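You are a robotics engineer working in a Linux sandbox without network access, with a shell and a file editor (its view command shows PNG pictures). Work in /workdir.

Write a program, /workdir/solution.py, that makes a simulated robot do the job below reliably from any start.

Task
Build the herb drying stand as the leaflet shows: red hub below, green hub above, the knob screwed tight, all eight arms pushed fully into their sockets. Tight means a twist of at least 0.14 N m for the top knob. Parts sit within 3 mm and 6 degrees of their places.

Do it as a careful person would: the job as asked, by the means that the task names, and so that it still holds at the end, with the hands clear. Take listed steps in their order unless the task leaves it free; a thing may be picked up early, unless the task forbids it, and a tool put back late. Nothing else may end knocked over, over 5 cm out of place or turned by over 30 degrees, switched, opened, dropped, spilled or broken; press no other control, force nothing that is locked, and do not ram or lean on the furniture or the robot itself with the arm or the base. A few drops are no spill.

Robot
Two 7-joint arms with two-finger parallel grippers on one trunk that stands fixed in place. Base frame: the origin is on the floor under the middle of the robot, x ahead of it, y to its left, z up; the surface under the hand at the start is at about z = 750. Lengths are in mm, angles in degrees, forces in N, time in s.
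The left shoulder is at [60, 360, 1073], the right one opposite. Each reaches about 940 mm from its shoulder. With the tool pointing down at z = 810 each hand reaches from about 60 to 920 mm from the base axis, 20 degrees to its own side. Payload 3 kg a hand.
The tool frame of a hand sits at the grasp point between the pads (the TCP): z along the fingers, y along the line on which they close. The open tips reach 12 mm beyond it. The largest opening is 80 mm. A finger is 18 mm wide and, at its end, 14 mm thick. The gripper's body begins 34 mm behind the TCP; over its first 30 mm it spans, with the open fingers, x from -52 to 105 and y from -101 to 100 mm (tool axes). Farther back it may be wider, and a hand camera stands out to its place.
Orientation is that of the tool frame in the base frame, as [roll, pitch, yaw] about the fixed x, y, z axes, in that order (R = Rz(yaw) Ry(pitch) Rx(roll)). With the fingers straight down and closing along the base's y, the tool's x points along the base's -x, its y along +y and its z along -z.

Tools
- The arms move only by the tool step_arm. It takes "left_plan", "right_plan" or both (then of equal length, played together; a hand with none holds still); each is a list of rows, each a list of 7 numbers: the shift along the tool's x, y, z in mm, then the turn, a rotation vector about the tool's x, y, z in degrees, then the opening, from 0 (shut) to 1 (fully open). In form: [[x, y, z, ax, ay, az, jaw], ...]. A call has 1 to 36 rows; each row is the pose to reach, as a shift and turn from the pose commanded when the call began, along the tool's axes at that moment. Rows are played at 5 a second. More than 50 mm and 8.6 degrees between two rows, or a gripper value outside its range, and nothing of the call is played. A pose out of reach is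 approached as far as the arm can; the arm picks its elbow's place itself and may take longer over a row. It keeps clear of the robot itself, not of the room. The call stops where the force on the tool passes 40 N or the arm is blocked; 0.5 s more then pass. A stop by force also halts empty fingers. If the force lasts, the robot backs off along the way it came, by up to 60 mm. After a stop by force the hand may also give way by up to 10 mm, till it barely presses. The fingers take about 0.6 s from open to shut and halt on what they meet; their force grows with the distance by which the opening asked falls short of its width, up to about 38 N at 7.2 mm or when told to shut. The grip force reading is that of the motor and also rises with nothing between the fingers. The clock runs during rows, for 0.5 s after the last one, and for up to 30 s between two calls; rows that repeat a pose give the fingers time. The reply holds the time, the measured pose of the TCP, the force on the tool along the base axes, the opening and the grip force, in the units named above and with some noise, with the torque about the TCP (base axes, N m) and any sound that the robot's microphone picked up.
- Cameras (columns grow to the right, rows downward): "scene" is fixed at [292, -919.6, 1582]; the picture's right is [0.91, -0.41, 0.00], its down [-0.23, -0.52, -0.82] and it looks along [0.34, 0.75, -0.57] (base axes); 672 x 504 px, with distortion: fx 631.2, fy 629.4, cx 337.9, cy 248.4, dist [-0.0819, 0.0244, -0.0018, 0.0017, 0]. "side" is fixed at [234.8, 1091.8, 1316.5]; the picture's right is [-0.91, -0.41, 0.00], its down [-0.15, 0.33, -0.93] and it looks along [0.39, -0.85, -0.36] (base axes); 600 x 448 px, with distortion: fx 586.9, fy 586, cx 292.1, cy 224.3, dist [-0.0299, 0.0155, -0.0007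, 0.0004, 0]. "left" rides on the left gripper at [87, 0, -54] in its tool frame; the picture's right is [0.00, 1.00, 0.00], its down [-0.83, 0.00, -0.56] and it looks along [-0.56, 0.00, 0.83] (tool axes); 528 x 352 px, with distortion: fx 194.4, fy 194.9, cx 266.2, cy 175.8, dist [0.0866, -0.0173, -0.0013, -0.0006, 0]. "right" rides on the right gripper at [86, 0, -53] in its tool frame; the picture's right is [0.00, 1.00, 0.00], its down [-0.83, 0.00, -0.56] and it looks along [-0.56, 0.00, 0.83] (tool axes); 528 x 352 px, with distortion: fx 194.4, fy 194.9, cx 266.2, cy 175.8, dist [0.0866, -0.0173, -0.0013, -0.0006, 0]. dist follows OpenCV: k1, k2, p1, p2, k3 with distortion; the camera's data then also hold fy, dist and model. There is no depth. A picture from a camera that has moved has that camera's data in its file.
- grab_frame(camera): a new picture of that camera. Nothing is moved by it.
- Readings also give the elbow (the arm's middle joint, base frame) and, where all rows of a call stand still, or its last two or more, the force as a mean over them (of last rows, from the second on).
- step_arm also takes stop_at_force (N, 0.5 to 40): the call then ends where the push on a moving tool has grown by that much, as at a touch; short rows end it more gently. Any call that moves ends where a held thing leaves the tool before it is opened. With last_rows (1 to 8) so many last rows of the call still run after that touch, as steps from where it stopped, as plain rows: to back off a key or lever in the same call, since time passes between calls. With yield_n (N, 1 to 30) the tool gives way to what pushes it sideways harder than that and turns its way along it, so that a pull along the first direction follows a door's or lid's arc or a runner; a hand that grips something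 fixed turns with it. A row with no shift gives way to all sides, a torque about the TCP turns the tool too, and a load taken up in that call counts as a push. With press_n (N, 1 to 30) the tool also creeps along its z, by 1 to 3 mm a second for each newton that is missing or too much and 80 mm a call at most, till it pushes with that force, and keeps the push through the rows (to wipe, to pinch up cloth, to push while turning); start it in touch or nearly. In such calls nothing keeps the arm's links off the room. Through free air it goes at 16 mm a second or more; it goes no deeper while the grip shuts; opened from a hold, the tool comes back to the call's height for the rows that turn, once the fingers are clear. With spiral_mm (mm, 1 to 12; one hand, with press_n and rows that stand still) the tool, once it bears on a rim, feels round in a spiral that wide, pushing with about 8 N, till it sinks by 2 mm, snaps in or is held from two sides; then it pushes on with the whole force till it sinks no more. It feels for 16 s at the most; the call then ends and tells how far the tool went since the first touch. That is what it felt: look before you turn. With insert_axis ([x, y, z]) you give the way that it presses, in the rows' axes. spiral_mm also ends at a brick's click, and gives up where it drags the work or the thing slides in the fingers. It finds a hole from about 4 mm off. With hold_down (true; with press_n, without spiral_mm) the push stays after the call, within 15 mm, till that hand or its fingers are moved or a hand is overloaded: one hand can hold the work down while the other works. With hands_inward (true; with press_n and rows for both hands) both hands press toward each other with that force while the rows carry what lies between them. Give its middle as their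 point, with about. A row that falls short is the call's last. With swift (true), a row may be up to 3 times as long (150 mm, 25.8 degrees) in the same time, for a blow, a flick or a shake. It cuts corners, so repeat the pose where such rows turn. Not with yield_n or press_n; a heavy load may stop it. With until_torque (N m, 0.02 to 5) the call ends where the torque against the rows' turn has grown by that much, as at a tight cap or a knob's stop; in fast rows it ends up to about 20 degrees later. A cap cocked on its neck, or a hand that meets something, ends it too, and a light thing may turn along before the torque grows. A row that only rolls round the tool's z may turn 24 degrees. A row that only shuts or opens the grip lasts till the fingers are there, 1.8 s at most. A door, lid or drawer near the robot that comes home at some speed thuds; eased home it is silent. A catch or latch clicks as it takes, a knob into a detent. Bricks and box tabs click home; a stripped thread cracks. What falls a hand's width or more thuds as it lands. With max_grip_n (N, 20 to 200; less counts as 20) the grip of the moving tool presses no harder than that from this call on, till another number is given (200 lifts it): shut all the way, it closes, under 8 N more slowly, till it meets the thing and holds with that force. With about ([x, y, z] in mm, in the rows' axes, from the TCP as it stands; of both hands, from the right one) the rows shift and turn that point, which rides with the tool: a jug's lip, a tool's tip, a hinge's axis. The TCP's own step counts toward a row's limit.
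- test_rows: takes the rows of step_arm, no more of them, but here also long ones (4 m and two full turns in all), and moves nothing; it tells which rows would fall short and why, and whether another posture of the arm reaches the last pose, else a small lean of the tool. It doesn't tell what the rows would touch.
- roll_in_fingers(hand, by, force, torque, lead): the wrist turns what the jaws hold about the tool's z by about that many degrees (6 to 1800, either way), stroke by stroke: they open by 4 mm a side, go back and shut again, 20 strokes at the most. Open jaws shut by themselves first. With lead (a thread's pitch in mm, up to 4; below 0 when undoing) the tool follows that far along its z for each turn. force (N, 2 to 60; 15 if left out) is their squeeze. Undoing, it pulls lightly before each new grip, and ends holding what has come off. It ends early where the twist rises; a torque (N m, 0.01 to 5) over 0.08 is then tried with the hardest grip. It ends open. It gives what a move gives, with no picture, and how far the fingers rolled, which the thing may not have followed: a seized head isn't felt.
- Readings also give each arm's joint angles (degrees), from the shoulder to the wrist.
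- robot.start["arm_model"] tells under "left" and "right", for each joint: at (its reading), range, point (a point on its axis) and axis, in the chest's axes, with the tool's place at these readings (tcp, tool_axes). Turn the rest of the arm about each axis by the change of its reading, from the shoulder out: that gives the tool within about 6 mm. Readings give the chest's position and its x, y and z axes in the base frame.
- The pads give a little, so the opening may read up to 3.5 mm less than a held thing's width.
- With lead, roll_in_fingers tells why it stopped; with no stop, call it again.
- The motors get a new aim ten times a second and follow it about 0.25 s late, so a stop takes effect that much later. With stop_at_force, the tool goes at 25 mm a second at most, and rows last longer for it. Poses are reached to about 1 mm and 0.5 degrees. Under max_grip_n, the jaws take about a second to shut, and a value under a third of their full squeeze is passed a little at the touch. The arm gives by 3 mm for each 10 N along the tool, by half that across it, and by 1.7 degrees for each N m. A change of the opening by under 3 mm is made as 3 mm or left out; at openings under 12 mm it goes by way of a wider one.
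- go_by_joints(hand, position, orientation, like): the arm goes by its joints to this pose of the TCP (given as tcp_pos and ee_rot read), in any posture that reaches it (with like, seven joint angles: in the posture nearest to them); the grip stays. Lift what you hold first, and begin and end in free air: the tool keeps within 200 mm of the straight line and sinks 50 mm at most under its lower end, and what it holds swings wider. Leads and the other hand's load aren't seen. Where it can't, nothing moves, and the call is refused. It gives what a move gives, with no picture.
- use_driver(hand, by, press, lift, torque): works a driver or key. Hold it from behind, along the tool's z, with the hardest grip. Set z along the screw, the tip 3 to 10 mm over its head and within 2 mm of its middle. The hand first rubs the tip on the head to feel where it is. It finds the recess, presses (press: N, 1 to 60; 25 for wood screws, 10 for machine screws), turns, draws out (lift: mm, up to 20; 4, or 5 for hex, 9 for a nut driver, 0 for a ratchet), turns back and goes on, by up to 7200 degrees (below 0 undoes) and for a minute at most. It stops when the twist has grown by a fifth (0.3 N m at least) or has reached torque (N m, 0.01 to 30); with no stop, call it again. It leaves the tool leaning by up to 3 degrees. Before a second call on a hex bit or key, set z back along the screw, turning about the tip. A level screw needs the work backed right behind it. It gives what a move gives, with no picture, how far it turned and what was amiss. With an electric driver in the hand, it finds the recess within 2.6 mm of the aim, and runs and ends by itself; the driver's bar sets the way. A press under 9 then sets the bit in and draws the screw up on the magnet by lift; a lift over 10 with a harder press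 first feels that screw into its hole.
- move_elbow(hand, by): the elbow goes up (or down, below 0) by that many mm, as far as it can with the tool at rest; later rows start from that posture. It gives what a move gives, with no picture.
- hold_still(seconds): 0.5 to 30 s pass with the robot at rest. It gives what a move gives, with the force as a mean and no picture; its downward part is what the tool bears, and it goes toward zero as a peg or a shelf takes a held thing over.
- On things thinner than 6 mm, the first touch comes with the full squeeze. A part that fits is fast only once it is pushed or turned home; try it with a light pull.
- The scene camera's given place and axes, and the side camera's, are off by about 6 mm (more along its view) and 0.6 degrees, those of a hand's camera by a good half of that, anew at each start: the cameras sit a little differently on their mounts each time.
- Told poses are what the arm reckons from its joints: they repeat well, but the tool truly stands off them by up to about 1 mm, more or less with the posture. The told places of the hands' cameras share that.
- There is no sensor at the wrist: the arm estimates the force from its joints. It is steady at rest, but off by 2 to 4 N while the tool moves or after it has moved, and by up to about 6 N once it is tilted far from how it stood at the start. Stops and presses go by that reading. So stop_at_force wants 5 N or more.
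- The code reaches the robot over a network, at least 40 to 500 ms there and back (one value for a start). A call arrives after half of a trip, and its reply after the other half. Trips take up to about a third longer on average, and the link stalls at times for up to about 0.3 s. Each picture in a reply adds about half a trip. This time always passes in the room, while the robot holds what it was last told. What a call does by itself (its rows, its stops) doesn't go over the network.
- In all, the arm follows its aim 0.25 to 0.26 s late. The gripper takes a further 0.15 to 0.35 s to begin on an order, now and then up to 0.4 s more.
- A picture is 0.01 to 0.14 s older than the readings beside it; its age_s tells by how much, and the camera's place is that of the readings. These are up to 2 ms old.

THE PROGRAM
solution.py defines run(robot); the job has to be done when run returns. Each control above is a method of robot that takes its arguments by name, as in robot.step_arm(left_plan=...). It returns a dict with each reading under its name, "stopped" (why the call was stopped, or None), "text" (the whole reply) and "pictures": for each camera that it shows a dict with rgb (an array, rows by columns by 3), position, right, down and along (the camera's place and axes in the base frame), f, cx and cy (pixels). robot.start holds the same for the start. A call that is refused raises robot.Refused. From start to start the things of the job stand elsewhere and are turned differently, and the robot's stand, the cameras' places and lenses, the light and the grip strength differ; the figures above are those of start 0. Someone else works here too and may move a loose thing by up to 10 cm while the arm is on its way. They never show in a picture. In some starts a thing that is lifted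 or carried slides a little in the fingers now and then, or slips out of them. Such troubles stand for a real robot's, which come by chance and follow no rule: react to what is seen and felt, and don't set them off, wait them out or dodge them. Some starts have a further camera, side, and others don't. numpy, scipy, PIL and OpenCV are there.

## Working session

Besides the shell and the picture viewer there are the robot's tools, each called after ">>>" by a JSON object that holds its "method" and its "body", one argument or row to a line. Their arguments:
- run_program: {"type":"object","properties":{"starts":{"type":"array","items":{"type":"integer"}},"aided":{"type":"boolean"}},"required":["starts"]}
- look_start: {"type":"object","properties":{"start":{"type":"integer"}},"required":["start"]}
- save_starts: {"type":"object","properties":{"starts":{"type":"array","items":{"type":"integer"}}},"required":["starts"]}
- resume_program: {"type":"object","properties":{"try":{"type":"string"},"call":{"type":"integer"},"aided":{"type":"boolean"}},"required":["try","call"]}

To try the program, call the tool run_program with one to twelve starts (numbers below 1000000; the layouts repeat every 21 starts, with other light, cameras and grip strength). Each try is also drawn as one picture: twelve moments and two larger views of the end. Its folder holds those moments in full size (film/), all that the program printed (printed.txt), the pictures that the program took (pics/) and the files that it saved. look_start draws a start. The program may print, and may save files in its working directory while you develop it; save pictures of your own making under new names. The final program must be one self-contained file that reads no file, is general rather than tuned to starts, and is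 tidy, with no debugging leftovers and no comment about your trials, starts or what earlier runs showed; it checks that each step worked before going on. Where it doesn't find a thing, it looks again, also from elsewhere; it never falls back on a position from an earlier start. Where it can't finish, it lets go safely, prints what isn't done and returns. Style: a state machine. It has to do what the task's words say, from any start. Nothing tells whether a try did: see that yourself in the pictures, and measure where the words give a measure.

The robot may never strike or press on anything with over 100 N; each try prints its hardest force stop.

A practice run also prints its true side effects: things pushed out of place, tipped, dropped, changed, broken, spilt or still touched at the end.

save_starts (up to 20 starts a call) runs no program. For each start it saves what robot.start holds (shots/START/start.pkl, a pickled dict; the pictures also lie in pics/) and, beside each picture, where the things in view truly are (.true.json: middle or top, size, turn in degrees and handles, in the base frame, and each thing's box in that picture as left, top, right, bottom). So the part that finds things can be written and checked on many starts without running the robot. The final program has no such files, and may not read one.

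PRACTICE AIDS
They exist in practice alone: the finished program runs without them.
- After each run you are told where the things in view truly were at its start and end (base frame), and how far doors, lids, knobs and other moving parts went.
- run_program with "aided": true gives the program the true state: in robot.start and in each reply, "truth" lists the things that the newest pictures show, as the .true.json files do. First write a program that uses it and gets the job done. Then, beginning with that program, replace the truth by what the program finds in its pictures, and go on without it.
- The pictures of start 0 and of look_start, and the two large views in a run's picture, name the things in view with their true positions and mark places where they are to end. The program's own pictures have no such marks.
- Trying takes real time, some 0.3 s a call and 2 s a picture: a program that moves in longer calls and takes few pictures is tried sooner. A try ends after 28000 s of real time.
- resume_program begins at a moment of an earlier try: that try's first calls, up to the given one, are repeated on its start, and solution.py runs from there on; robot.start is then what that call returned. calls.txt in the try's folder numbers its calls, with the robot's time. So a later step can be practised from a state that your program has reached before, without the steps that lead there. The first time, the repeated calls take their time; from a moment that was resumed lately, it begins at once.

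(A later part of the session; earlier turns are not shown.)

>>> {"method": "run_program", "body": {
  "starts": [1,7,11,13,5,0]
}}

```text
start 1: the program crashed; ended at 170 s after 68 calls; force stops 0; side effects: ht post is still touched; picture: runs/018_start1/film.png
truly, at the start (base frame, mm): herb stand post middle [850.0, 191.0, 782.0], turned 160.0 degrees; hub spacer middle [645.0, -20.0, 774.0], turned -124.0 degrees; drying arm middle [770.0, 195.0, 773.0], turned 0.0 degrees; drying arm middle [724.0, 195.0, 773.0], turned 0.0 degrees; drying arm middle [678.0, 195.0, 773.0], turned 0.0 degrees; drying arm middle [632.0, 195.0, 773.0], turned 0.0 degrees; red hub middle [739.0, -167.0, 772.0], turned 87.0 degrees; drying arm middle [770.0, -295.0, 773.0], turned 0.0 degrees; drying arm middle [724.0, -295.0, 773.0], turned 0.0 degrees; drying arm middle [678.0, -295.0, 773.0], turned 0.0 degrees; drying arm middle [632.0, -295.0, 773.0], turned 0.0 degrees; green hub middle [901.0, -289.0, 769.0], turned 2.0 degrees; top knob middle [826.0, -144.0, 775.0], turned -149.0 degrees; herb stand work board middle [740.0, -50.0, 765.0], turned -90.0 degrees; herb stand foot middle [790.0, -50.0, 773.0], turned -90.0 degrees
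truly, at the end (base frame, mm): herb stand post middle [750.0, -52.0, 928.0], turned -75.0 degrees; hub spacer middle [645.0, -20.0, 774.0], turned -124.0 degrees; drying arm middle [770.0, 195.0, 773.0], turned 0.0 degrees; drying arm middle [724.0, 195.0, 773.0], turned 0.0 degrees; drying arm middle [678.0, 195.0, 773.0], turned 0.0 degrees; drying arm middle [632.0, 195.0, 773.0], turned 0.0 degrees; red hub middle [739.0, -167.0, 772.0], turned 87.0 degrees; drying arm middle [770.0, -295.0, 773.0], turned 0.0 degrees; drying arm middle [724.0, -295.0, 773.0], turned 0.0 degrees; drying arm middle [678.0, -295.0, 773.0], turned 0.0 degrees; drying arm middle [632.0, -295.0, 773.0], turned 0.0 degrees; green hub middle [901.0, -289.0, 768.0], turned 2.0 degrees; top knob middle [826.0, -144.0, 775.0], turned -149.0 degrees; herb stand foot middle [751.0, -49.0, 773.0], turned -74.0 degrees; herb stand work board middle [740.0, -50.0, 765.0], turned -90.0 degrees; herb stand leaflet middle [1076.0, -11.0, 883.0], turned -86.0 degrees
0.03  0.18  0.65 -0.35 -0.07]
[ 168| 129.9|c45|v14]   took 41.3 44.2
[ 173| 134.7|c49|v15]   measure foot [15] 0.89 [205] [-0.16  0.48 -0.01  0.76 -0.52 -3.06]
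[ 173| 134.7|c49|v15] == gather post
[ 174| 134.7|c49|v15]   plan green [ 902.58 -292.57  766.73] right c3.7 w17.6 lean46 z16 tilt28/47 gc0.0
[ 175| 134.7|c49|v15]   plan knob [ 828.12 -146.38  776.05] right c0.6 w27.9 lean15 z18 tilt15/16 gc0.2
[ 175| 134.7|c49|v15] == fetch post
[ 180| 146.0|c54|v16]   measure post [16] 0.90 [313] [ 0.83 -0.36  0.42 -1.87  0.01 -0.12]
[ 181| 146.0|c54|v16]   plan post [850.23 201.76 782.42] left c3.0 w21.6 lean85 z88 tilt17/85 gc0.0
[ 185| 155.7|c58|v17]   measure post [16, 17] 0.92 [313 210] [-0.04 -0.3   0.66 -0.2   0.07 -0.02]
[ 188| 160.4|c61|v17]   took 21.1 44.1
[ 191| 163.0|c63|v18]   measure post [18] 0.85 [108] [-0.51  0.18 -0.44 -0.19  0.27  0.11]
[ 191| 163.0|c63|v18] == put_in post
[ 198| 170.0|c68|v19]   measure post [19] 0.93 [108] [-0.23  0.07 -0.05  1.13 -0.15 -0.07]
[ 198| 170.0|c68|v19]   fit [19] foot [0.0] [0] [0. 0. 0. 0. 0. 0.] post [0.94] [109] [ 0.1   0.   -0.03  0.59  0.15 -0.03]
[ 198| 170.0|c68|v19]   measure foot [19] 0.00 [0] [0. 0. 0. 0. 0. 0.]
[ 198| 170.0|c68|v19]   measure post [19] 0.93 [109] [ 0.11 -0.   -0.02  0.67  0.18 -0.03]
put_in: the foot and the post are not clearly seen together
Traceback (most recent call last):
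  File "solution.py", line 1901, in run
    try: job.run()
         ~~~~~~~^^
  File "solution.py", line 1718, in run
    state = getattr(self, state)()
  File "solution.py", line 1867, in g
    log('==',name,self.next_part); Spy.states.append((Spy.calls,name,keepjob(self))); return f(self)
                                                                                             ~^^^^^^
  File "solution.py", line 1805, in put_in
    self.join(name, goal)
    ~~~~~~~~~^^^^^^^^^^^^
  File "solution.py", line 1596, in join
    self.gauge(name, [self.check_hold()])
    ~~~~~~~~~~^^^^^^^^^^^^^^^^^^^^^^^^^^^
  File "solution.py", line 1833, in g
    r=f(self,*a,**k); after(self,r,*a,**k); return r
  File "solution.py", line 1577, in gauge
    raise Trouble(f"the {joint.host} and the {self.held.kind} are not clearly seen together")
<run_path>.Trouble: the foot and the post are not clearly seen together

start 7: the program crashed; ended at 159 s after 49 calls; force stops 0; side effects: none; picture: runs/018_start7/film.png
truly, at the start (base frame, mm): herb stand post middle [850.0, 291.0, 782.0], turned 155.0 degrees; hub spacer middle [638.0, 70.0, 774.0], turned -172.0 degrees; drying arm middle [770.0, 295.0, 773.0], turned 0.0 degrees; drying arm middle [724.0, 295.0, 773.0], turned 0.0 degrees; drying arm middle [678.0, 295.0, 773.0], turned 0.0 degrees; drying arm middle [632.0, 295.0, 773.0], turned 0.0 degrees; red hub middle [658.0, -23.0, 772.0], turned 117.0 degrees; drying arm middle [770.0, -195.0, 773.0], turned 0.0 degrees; drying arm middle [724.0, -195.0, 773.0], turned 0.0 degrees; drying arm middle [678.0, -195.0, 773.0], turned 0.0 degrees; drying arm middle [632.0, -195.0, 773.0], turned 0.0 degrees; green hub middle [837.0, -295.0, 772.0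], turned 29.0 degrees; top knob middle [908.0, 85.0, 766.0], turned 142.0 degrees; herb stand work board middle [740.0, 50.0, 765.0], turned -90.0 degrees; herb stand foot middle [790.0, 50.0, 773.0], turned -90.0 degrees
truly, at the end (base frame, mm): herb stand post middle [850.0, 291.0, 782.0], turned 121.0 degrees; hub spacer middle [638.0, 70.0, 774.0], turned -171.0 degrees; drying arm middle [770.0, 295.0, 773.0], turned 0.0 degrees; drying arm middle [724.0, 295.0, 773.0], turned 0.0 degrees; drying arm middle [678.0, 295.0, 773.0], turned 0.0 degrees; drying arm middle [632.0, 295.0, 773.0], turned 0.0 degrees; red hub middle [658.0, -23.0, 772.0], turned 117.0 degrees; drying arm middle [770.0, -195.0, 773.0], turned 0.0 degrees; drying arm middle [724.0, -195.0, 773.0], turned 0.0 degrees; drying arm middle [678.0, -195.0, 773.0], turned 0.0 degrees; drying arm middle [632.0, -195.0, 773.0], turned 0.0 degrees; green hub middle [837.0, -295.0, 772.0], turned 29.0 degrees; top knob middle [908.0, 85.0, 766.0], turned 142.0 degrees; herb stand foot middle [752.0, 50.0, 773.0], turned -71.0 degrees; herb stand work board middle [740.0, 50.0, 765.0], turned -90.0 degrees; herb stand leaflet middle [1078.0, 160.0, 883.0], turned -81.0 degrees
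truly, parts that move: kitchen scale tare button slides from 0 (shut) to 2 (open) mm: -0 at the start, -0 to -0 on the way, -0 at the end
[   0|   0.0|c0|v-1] == survey post
[ 103|  22.4|c10|v2] stock [('foot', 790, 51, 768), ('red', 659, -19, 771), ('green', 838, -294, 772), ('spacer', 634, 74, 774), ('knob', 908, 84, 767), ('post', 847, 300, 781), ('arm', 628, 294, 765), ('arm', 680, -196, 773), ('arm', 726, -195, 773), ('arm', 635, -196, 773), ('arm', 772, -195, 765), ('arm', 675, 294, 765), ('arm', 721, 294, 765), ('arm', 768, 293, 765)]
[ 103|  22.4|c10|v2] == learn_cameras post
[ 138|  81.9|c21|v7] mount right [-1.97  2.49 -2.74  0.3   0.1  -0.12]
[ 139|  81.9|c21|v7] == learn_cameras post
[ 169| 121.7|c34|v12] mount left [-0.8   0.5  -4.11  0.09  0.38 -0.5 ]
[ 171| 121.7|c34|v12] == place_foot post
[ 175| 129.9|c36|v13]   measure foot [13] 1.00 [205] [ 0.27  0.36 -0.38 -0.64  0.64  0.48]
[ 176| 129.9|c36|v13]   plan foot [790.31  49.85 768.62] left c0.3 w41.7 lean7 z32 tilt7/7 gc0.0
[ 180| 137.7|c39|v14]   measure foot [13, 14] 0.86 [206 207] [-0.15 -0.02 -0.53 -0.57  0.21  0.1 ]
[ 183| 144.6|c42|v14]   took 41.4 37.5
[ 189| 150.8|c46|v15]   measure foot [15] 0.82 [207] [-0.25  0.01 -0.31 -0.14 -1.15  0.54]
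[ 189| 150.8|c46|v15] == gather post
[ 190| 150.8|c46|v15]   plan green [ 836.87 -297.74  771.77] right c0.8 w42.8 lean8 z17 tilt8/9 gc0.0
[ 190| 150.8|c46|v15]   plan knob [907.55  84.26 767.05] NONE
[ 194| 158.2|c49|v16]   measure knob [16] 0.69 [65] [ 1.   -0.42  0.34 -0.01  0.02  0.  ]
[ 196| 158.2|c49|v16]   plan knob [908.55  83.84 767.34] NONE
gather: the knob lies where no hand can take it
Traceback (most recent call last):
  File "solution.py", line 1901, in run
    try: job.run()
         ~~~~~~~^^
  File "solution.py", line 1718, in run
    state = getattr(self, state)()
  File "solution.py", line 1867, in g
    log('==',name,self.next_part); Spy.states.append((Spy.calls,name,keepjob(self))); return f(self)
                                                                                             ~^^^^^^
  File "solution.py", line 1770, in gather
    self.bring_near(*self.locate(name))
    ~~~~~~~~~~~~~~~^^^^^^^^^^^^^^^^^^^^
  File "solution.py", line 1778, in bring_near
    raise Trouble(f"the {body.kind} lies where no hand can take it")
<run_path>.Trouble: the knob lies where no hand can take it

start 11: the program crashed; ended at 170 s after 69 calls; force stops 0; side effects: ht post is still touched; picture: runs/018_start11/film.png
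truly, at the start (base frame, mm): herb stand post middle [850.0, 91.0, 782.0], turned 159.0 degrees; hub spacer middle [617.0, -138.0, 774.0], turned -120.0 degrees; drying arm middle [770.0, 95.0, 773.0], turned 0.0 degrees; drying arm middle [724.0, 95.0, 773.0], turned 0.0 degrees; drying arm middle [678.0, 95.0, 773.0], turned 0.0 degrees; drying arm middle [632.0, 95.0, 773.0], turned 0.0 degrees; red hub middle [903.0, -272.0, 768.0], turned 179.0 degrees; drying arm middle [770.0, -395.0, 773.0], turned 0.0 degrees; drying arm middle [724.0, -395.0, 773.0], turned 0.0 degrees; drying arm middle [678.0, -395.0, 773.0], turned 0.0 degrees; drying arm middle [632.0, -395.0, 773.0], turned 0.0 degrees; green hub middle [847.0, -455.0, 772.0], turned 167.0 degrees; top knob middle [721.0, -274.0, 775.0], turned 52.0 degrees
truly, at the end (base frame, mm): herb stand post middle [750.0, -151.0, 928.0], turned -18.0 degrees; hub spacer middle [617.0, -138.0, 774.0], turned -120.0 degrees; drying arm middle [770.0, 95.0, 773.0], turned 0.0 degrees; drying arm middle [724.0, 95.0, 773.0], turned 0.0 degrees; drying arm middle [678.0, 95.0, 773.0], turned 0.0 degrees; drying arm middle [632.0, 95.0, 773.0], turned 0.0 degrees; red hub middle [903.0, -272.0, 768.0], turned 179.0 degrees; drying arm middle [770.0, -395.0, 773.0], turned 0.0 degrees; drying arm middle [724.0, -395.0, 773.0], turned 0.0 degrees; drying arm middle [678.0, -395.0, 773.0], turned 0.0 degrees; drying arm middle [632.0, -395.0, 773.0], turned 0.0 degrees; green hub middle [847.0, -455.0, 772.0], turned 167.0 degrees; top knob middle [721.0, -274.0, 775.0], turned 52.0 degrees; herb stand foot middle [752.0, -151.0, 773.0], turned -108.0 degrees; herb stand work board middle [740.0, -150.0, 765.0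], turned -90.0 degrees; herb stand leaflet middle [1089.0, -144.0, 883.0], turned -85.0 degrees
03 -0.01  0.4   0.51 -0.79 -0.08]
[ 167| 128.1|c47|v14]   took 41.9 32.0
[ 172| 133.6|c51|v15]   measure foot [15] 0.94 [212] [ 0.53  0.02  0.08  0.37 -0.94  1.33]
[ 172| 133.6|c51|v15] == gather post
[ 173| 133.6|c51|v15]   plan red [ 903.99 -272.76  767.64] right c2.3 w17.6 lean45 z16 tilt25/46 gc0.0
[ 174| 133.6|c51|v15]   plan green [ 848.02 -458.01  771.39] right c0.9 w42.8 lean7 z17 tilt7/8 gc0.0
[ 174| 133.6|c51|v15] == fetch post
[ 179| 144.1|c56|v16]   measure post [16] 0.98 [310] [ 1.33  0.28  0.31 -0.18  0.04 -0.08]
[ 180| 144.1|c56|v16]   plan post [850.   102.14 782.31] left c5.1 w21.6 lean85 z88 tilt17/86 gc0.0
[ 184| 152.8|c60|v17]   measure post [16, 17] 0.96 [310 206] [ 0.2  -0.31  0.64 -0.54  0.03  0.  ]
[ 186| 157.6|c63|v17]   took 21.4 31.8
[ 189| 160.2|c65|v18]   measure post [18] 0.93 [127] [-0.61  0.39 -1.08 -0.68  0.32 -0.07]
[ 189| 160.2|c65|v18] == put_in post
[ 197| 169.5|c69|v19]   measure post [19] 0.84 [128] [-0.28  0.07 -0.05  0.23 -0.23 -0.04]
[ 197| 169.5|c69|v19]   fit [19] foot [0.0] [0] [0. 0. 0. 0. 0. 0.] post [0.84] [128] [-0.02  0.02 -0.    0.    0.   -0.  ]
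[ 197| 169.5|c69|v19]   measure foot [19] 0.00 [0] [0. 0. 0. 0. 0. 0.]
[ 197| 169.5|c69|v19]   measure post [19] 0.86 [129] [-0.18  0.02  0.03  0.01 -0.    0.  ]
put_in: the foot and the post are not clearly seen together
Traceback (most recent call last):
  File "solution.py", line 1901, in run
    try: job.run()
         ~~~~~~~^^
  File "solution.py", line 1718, in run
    state = getattr(self, state)()
  File "solution.py", line 1867, in g
    log('==',name,self.next_part); Spy.states.append((Spy.calls,name,keepjob(self))); return f(self)
                                                                                             ~^^^^^^
  File "solution.py", line 1805, in put_in
    self.join(name, goal)
    ~~~~~~~~~^^^^^^^^^^^^
  File "solution.py", line 1596, in join
    self.gauge(name, [self.check_hold()])
    ~~~~~~~~~~^^^^^^^^^^^^^^^^^^^^^^^^^^^
  File "solution.py", line 1833, in g
    r=f(self,*a,**k); after(self,r,*a,**k); return r
  File "solution.py", line 1577, in gauge
    raise Trouble(f"the {joint.host} and the {self.held.kind} are not clearly seen together")
<run_path>.Trouble: the foot and the post are not clearly seen together

start 13: the program crashed; ended at 175 s after 70 calls; force stops 0; side effects: ht post is still touched; picture: runs/018_start13/film.png
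truly, at the start (base frame, mm): herb stand post middle [850.0, 241.0, 782.0], turned 147.0 degrees; hub spacer middle [655.0, 40.0, 774.0], turned -90.0 degrees; drying arm middle [770.0, 245.0, 773.0], turned 0.0 degrees; drying arm middle [724.0, 245.0, 773.0], turned 0.0 degrees; drying arm middle [678.0, 245.0, 773.0], turned 0.0 degrees; drying arm middle [632.0, 245.0, 773.0], turned 0.0 degrees; red hub middle [635.0, -114.0, 772.0], turned 85.0 degrees; drying arm middle [770.0, -245.0, 773.0], turned 0.0 degrees; drying arm middle [724.0, -245.0, 773.0], turned 0.0 degrees; drying arm middle [678.0, -245.0, 773.0], turned 0.0 degrees; drying arm middle [632.0, -245.0, 773.0], turned 0.0 degrees; green hub middle [752.0, -367.0, 772.0], turned 161.0 degrees; top knob middle [719.0, -149.0, 775.0], turned 85.0 degrees; herb stand work board middle [740.0, 0.0, 765.0], turned -90.0 degrees; herb stand foot middle [790.0, 0.0, 773.0], turned -90.0 degrees
truly, at the end (base frame, mm): herb stand post middle [754.0, -16.0, 927.0], turned -73.0 degrees; hub spacer middle [655.0, 40.0, 774.0], turned -90.0 degrees; drying arm middle [770.0, 245.0, 773.0], turned 0.0 degrees; drying arm middle [724.0, 245.0, 773.0], turned 0.0 degrees; drying arm middle [678.0, 245.0, 773.0], turned 0.0 degrees; drying arm middle [632.0, 245.0, 773.0], turned 0.0 degrees; red hub middle [635.0, -114.0, 772.0], turned 85.0 degrees; drying arm middle [770.0, -245.0, 773.0], turned 0.0 degrees; drying arm middle [724.0, -245.0, 773.0], turned 0.0 degrees; drying arm middle [678.0, -245.0, 773.0], turned 0.0 degrees; drying arm middle [632.0, -245.0, 773.0], turned 0.0 degrees; green hub middle [752.0, -367.0, 772.0], turned 161.0 degrees; top knob middle [719.0, -149.0, 775.0],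 turned 85.0 degrees; herb stand foot middle [754.0, -13.0, 773.0], turned -75.0 degrees; herb stand work board middle [740.0, 0.0, 765.0], turned -90.0 degrees; herb stand leaflet middle [1092.0, 49.0, 883.0], turned -101.0 degrees
5]
[ 166| 125.0|c42|v13]   plan foot [791.18  -1.34 768.88] right c2.2 w41.7 lean14 z32 tilt14/15 gc1.8
[ 170| 130.6|c45|v14]   measure foot [13, 14] 0.91 [205 200] [-0.04  0.12 -0.8   0.57 -0.42 -0.1 ]
[ 173| 136.2|c48|v14]   took 41.4 22.3
[ 178| 141.3|c52|v15]   measure foot [15] 0.80 [196] [ 0.12 -0.26 -0.54  0.81 -0.61 -2.17]
[ 178| 141.3|c52|v15] == gather post
[ 178| 141.3|c52|v15] == fetch post
[ 184| 150.4|c57|v16]   measure post [16] 0.86 [301] [ 0.96  0.74  0.37 -1.05  0.22  0.03]
[ 184| 150.4|c57|v16]   plan post [850.32 252.13 782.37] left c2.5 w21.6 lean95 z88 tilt5/94 gc0.0
[ 189| 160.4|c61|v17]   measure post [16, 17] 0.91 [301 222] [ 0.26 -0.1   0.15 -0.36  0.04 -0.03]
[ 192| 165.5|c64|v17]   took 21.9 22.5
[ 194| 168.2|c66|v18]   measure post [18] 0.89 [113] [ 0.16  0.28  0.14 -0.79 -0.32 -0.48]
[ 194| 168.2|c66|v18] == put_in post
[ 200| 174.5|c70|v19]   measure post [19] 0.83 [113] [-0.21  0.13  0.76 -0.08  0.68 -0.06]
[ 200| 174.5|c70|v19]   fit [19] foot [0.25] [5] [-1.55 -0.23  0.01 -0.01  0.03 -0.  ] post [0.83] [113] [-0.03 -0.06  0.04 -0.08  0.02  0.01]
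[ 201| 174.5|c70|v19]   measure foot [19] 0.25 [5] [-1.53 -0.24  0.01 -0.01  0.03 -0.  ]
[ 201| 174.5|c70|v19]   measure post [19] 0.83 [113] [-0.03  0.03  0.06 -0.06  0.01 -0.  ]
put_in: the foot and the post are not clearly seen together
Traceback (most recent call last):
  File "solution.py", line 1901, in run
    try: job.run()
         ~~~~~~~^^
  File "solution.py", line 1718, in run
    state = getattr(self, state)()
  File "solution.py", line 1867, in g
    log('==',name,self.next_part); Spy.states.append((Spy.calls,name,keepjob(self))); return f(self)
                                                                                             ~^^^^^^
  File "solution.py", line 1805, in put_in
    self.join(name, goal)
    ~~~~~~~~~^^^^^^^^^^^^
  File "solution.py", line 1596, in join
    self.gauge(name, [self.check_hold()])
    ~~~~~~~~~~^^^^^^^^^^^^^^^^^^^^^^^^^^^
  File "solution.py", line 1833, in g
    r=f(self,*a,**k); after(self,r,*a,**k); return r
  File "solution.py", line 1577, in gauge
    raise Trouble(f"the {joint.host} and the {self.held.kind} are not clearly seen together")
<run_path>.Trouble: the foot and the post are not clearly seen together

start 5: the program crashed; ended at 164 s after 67 calls; force stops 0; side effects: ht post is still touched; picture: runs/018_start5/film.png
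truly, at the start (base frame, mm): herb stand post middle [850.0, 91.0, 782.0], turned 157.0 degrees; hub spacer middle [616.0, -152.0, 774.0], turned 54.0 degrees; drying arm middle [770.0, 95.0, 773.0], turned 0.0 degrees; drying arm middle [724.0, 95.0, 773.0], turned 0.0 degrees; drying arm middle [678.0, 95.0, 773.0], turned 0.0 degrees; drying arm middle [632.0, 95.0, 773.0], turned 0.0 degrees; red hub middle [838.0, -300.0, 772.0], turned -45.0 degrees; drying arm middle [770.0, -395.0, 773.0], turned 0.0 degrees; drying arm middle [724.0, -395.0, 773.0], turned 0.0 degrees; drying arm middle [678.0, -395.0, 773.0], turned 0.0 degrees; drying arm middle [632.0, -395.0, 773.0], turned 0.0 degrees; green hub middle [908.0, -440.0, 767.0], turned 16.0 degrees; top knob middle [679.0, -287.0, 775.0], turned 159.0 degrees; herb stand work board middle [740.0, -150.0, 765.0], turned -90.0 degrees
truly, at the end (base frame, mm): herb stand post middle [850.0, 91.0, 893.0], turned 157.0 degrees; hub spacer middle [616.0, -152.0, 774.0], turned 54.0 degrees; drying arm middle [770.0, 95.0, 773.0], turned 0.0 degrees; drying arm middle [724.0, 95.0, 773.0], turned 0.0 degrees; drying arm middle [678.0, 95.0, 773.0], turned 0.0 degrees; drying arm middle [632.0, 95.0, 773.0], turned 0.0 degrees; red hub middle [838.0, -300.0, 772.0], turned -45.0 degrees; drying arm middle [770.0, -395.0, 773.0], turned 0.0 degrees; drying arm middle [724.0, -395.0, 773.0], turned 0.0 degrees; drying arm middle [678.0, -395.0, 773.0], turned 0.0 degrees; drying arm middle [632.0, -395.0, 773.0], turned 0.0 degrees; green hub middle [908.0, -440.0, 767.0], turned 16.0 degrees; top knob middle [679.0, -287.0, 775.0], turned 159.0 degrees; herb stand leaflet middle [1038.0, -69.0, 883.0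], turned -97.0 degrees; herb stand foot middle [752.0, -149.0, 773.0], turned -105.0 degrees; herb stand work board middle [740.0, -150.0, 765.0], turned -90.0 degrees
6  1.55 -0.12  0.47 -0.2 ]
[ 132|  70.0|c23|v7] == learn_cameras post
[ 159| 104.1|c36|v12] mount left [ 2.53  1.1  -6.92  0.3   0.44  0.15]
[ 161| 104.1|c36|v12] == place_foot post
[ 169| 118.5|c41|v13]   measure foot [13] 0.98 [191] [0.29 2.29 0.58 0.   0.54 0.05]
[ 171| 118.5|c41|v13]   plan foot [ 790.26 -148.36  769.58] right c0.1 w41.7 lean0 z32 tilt1/1 gc0.0
[ 174| 124.9|c44|v14]   measure foot [13, 14] 0.96 [193 212] [ 0.13 -0.04  0.44  0.3  -0.1   0.08]
[ 177| 129.4|c47|v14]   took 41.4 26.0
[ 183| 134.6|c51|v15]   measure foot [15] 0.95 [213] [ 1.26  0.75  0.16  0.51 -0.8   3.73]
[ 183| 134.6|c51|v15] == gather post
[ 185| 134.6|c51|v15]   plan red [ 839.4  -301.93  771.23] right c2.3 w42.8 lean0 z17 tilt0/1 gc1.7
[ 185| 134.6|c51|v15]   plan green [ 911.13 -444.54  765.15] right c5.8 w17.6 lean28 z16 tilt10/29 gc0.0
[ 185| 134.6|c51|v15] == fetch post
[ 191| 144.9|c56|v16]   measure post [16] 0.87 [299] [ 2.16  0.94  0.06 -2.34 -0.07  0.16]
[ 191| 144.9|c56|v16]   plan post [850.65 101.47 782.06] left c5.3 w21.6 lean85 z88 tilt16/86 gc0.0
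[ 197| 154.8|c60|v17]   measure post [16, 17] 0.91 [298 212] [ 0.12 -0.7  -0.05 -0.08 -0.04 -0.03]
[ 199| 159.5|c63|v17]   took 21.6 26.1
[ 201| 162.0|c65|v18]   measure post [18] 0.78 [112] [-0.42  0.44  0.59 -0.17 -0.11 -0.41]
[ 201| 162.0|c65|v18] == put_in post
put_in: the left arm did not get through: it found no way there; nothing moved
Traceback (most recent call last):
  File "solution.py", line 1901, in run
    try: job.run()
         ~~~~~~~^^
  File "solution.py", line 1718, in run
    state = getattr(self, state)()
  File "solution.py", line 1867, in g
    log('==',name,self.next_part); Spy.states.append((Spy.calls,name,keepjob(self))); return f(self)
                                                                                             ~^^^^^^
  File "solution.py", line 1805, in put_in
    self.join(name, goal)
    ~~~~~~~~~^^^^^^^^^^^^
  File "solution.py", line 1595, in join
    self.travel(side, goal.before @ inverse(body.T))
    ~~~~~~~~~~~^^^^^^^^^^^^^^^^^^^^^^^^^^^^^^^^^^^^^
  File "solution.py", line 1278, in travel
    raise Trouble(f"the {side} arm did not get through: {stopped}")
<run_path>.Trouble: the left arm did not get through: it found no way there; nothing moved

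start 0: the program crashed; ended at 201 s after 84 calls; force stops 0; side effects: ht post is still touched; picture: runs/018_start0/film.png
truly, at the start (base frame, mm): herb stand post middle [850.0, 291.0, 782.0], turned 158.0 degrees; hub spacer middle [606.0, 18.0, 774.0], turned -37.0 degrees; drying arm middle [770.0, 295.0, 773.0], turned 0.0 degrees; drying arm middle [724.0, 295.0, 773.0], turned 0.0 degrees; drying arm middle [678.0, 295.0, 773.0], turned 0.0 degrees; drying arm middle [632.0, 295.0, 773.0], turned 0.0 degrees; red hub middle [878.0, -111.0, 772.0], turned 135.0 degrees; drying arm middle [770.0, -195.0, 773.0], turned 0.0 degrees; drying arm middle [724.0, -195.0, 773.0], turned 0.0 degrees; drying arm middle [678.0, -195.0, 773.0], turned 0.0 degrees; drying arm middle [632.0, -195.0, 773.0], turned 0.0 degrees; green hub middle [874.0, -289.0, 772.0], turned -46.0 degrees; top knob middle [660.0, -70.0, 775.0], turned -78.0 degrees; herb stand work board middle [740.0, 50.0, 765.0], turned -90.0 degrees; herb stand foot middle [790.0, 50.0, 773.0], turned -90.0 degrees
truly, at the end (base frame, mm): herb stand post middle [750.0, 50.0, 928.0], turned -70.0 degrees; hub spacer middle [606.0, 18.0, 774.0], turned -37.0 degrees; drying arm middle [770.0, 295.0, 773.0], turned 0.0 degrees; drying arm middle [724.0, 295.0, 773.0], turned 0.0 degrees; drying arm middle [678.0, 295.0, 773.0], turned 0.0 degrees; drying arm middle [632.0, 295.0, 773.0], turned 0.0 degrees; red hub middle [635.0, 132.0, 772.0], turned 150.0 degrees; drying arm middle [770.0, -195.0, 773.0], turned 0.0 degrees; drying arm middle [724.0, -195.0, 773.0], turned 0.0 degrees; drying arm middle [678.0, -195.0, 773.0], turned 0.0 degrees; drying arm middle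 [632.0, -195.0, 773.0], turned 0.0 degrees; green hub middle [874.0, -289.0, 772.0], turned -46.0 degrees; top knob middle [660.0, -70.0, 775.0], turned -78.0 degrees; herb stand foot middle [752.0, 51.0, 773.0], turned -70.0 degrees; herb stand work board middle [740.0, 50.0, 765.0], turned -90.0 degrees; herb stand leaflet middle [1082.0, 70.0, 883.0], turned -85.0 degrees
truly, parts that move: kitchen scale tare button slides from 0 (shut) to 2 (open) mm: -0 at the start, -0 to -0 on the way, -0 at the end
plan red [ 877.8  -111.23  771.58] right c4.5 w17.6 lean15 z16 tilt14/15 gc0.0
[ 193| 148.0|c55|v17]   measure red [16, 17] 0.92 [281 200] [ 0.04  0.21 -0.38 -0.29  0.45 -0.01]
[ 196| 153.4|c58|v17]   took 17.7 37.8
[ 199| 156.1|c60|v18]   measure red [18] 0.82 [131] [-0.29  0.24  1.01 -0.05 -0.48  0.22]
[ 206| 165.7|c65|v18]   plan green [ 875.47 -291.55  771.07] right c2.5 w42.8 lean15 z17 tilt15/16 gc0.0
[ 206| 165.7|c65|v18] == fetch post
[ 211| 176.6|c71|v19]   measure post [19] 0.97 [266] [ 0.74 -0.24  0.11  0.03  0.33  0.08]
[ 212| 176.6|c71|v19]   plan post [849.56 302.73 782.11] left c2.1 w21.6 lean85 z88 tilt5/85 gc0.0
[ 217| 187.4|c76|v20]   measure post [19, 20] 0.95 [271 198] [ 0.34  0.1   0.29 -0.24  0.05 -0.02]
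[ 220| 192.9|c79|v20]   took 21.8 38.1
[ 223| 195.7|c81|v21]   measure post [21] 0.97 [95] [ 0.07 -0.07 -0.93 -0.6   0.04  0.06]
[ 223| 195.7|c81|v21] == put_in post
[ 228| 200.8|c84|v22]   measure post [22] 0.83 [93] [ 0.29 -0.03 -0.45  0.47 -0.07 -0.13]
[ 228| 200.8|c84|v22]   fit [22] foot [0.0] [0] [0. 0. 0. 0. 0. 0.] post [0.82] [93] [ 0.01 -0.01 -0.02  0.27  0.   -0.04]
[ 228| 200.8|c84|v22]   measure foot [22] 0.00 [0] [0. 0. 0. 0. 0. 0.]
[ 229| 200.8|c84|v22]   measure post [22] 0.84 [93] [-0.01 -0.01  0.06  0.39 -0.02 -0.06]
put_in: the foot and the post are not clearly seen together
Traceback (most recent call last):
  File "solution.py", line 1901, in run
    try: job.run()
         ~~~~~~~^^
  File "solution.py", line 1718, in run
    state = getattr(self, state)()
  File "solution.py", line 1867, in g
    log('==',name,self.next_part); Spy.states.append((Spy.calls,name,keepjob(self))); return f(self)
                                                                                             ~^^^^^^
  File "solution.py", line 1805, in put_in
    self.join(name, goal)
    ~~~~~~~~~^^^^^^^^^^^^
  File "solution.py", line 1596, in join
    self.gauge(name, [self.check_hold()])
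    ~~~~~~~~~~^^^^^^^^^^^^^^^^^^^^^^^^^^^
  File "solution.py", line 1833, in g
    r=f(self,*a,**k); after(self,r,*a,**k); return r
  File "solution.py", line 1577, in gauge
    raise Trouble(f"the {joint.host} and the {self.held.kind} are not clearly seen together")
<run_path>.Trouble: the foot and the post are not clearly seen together
```

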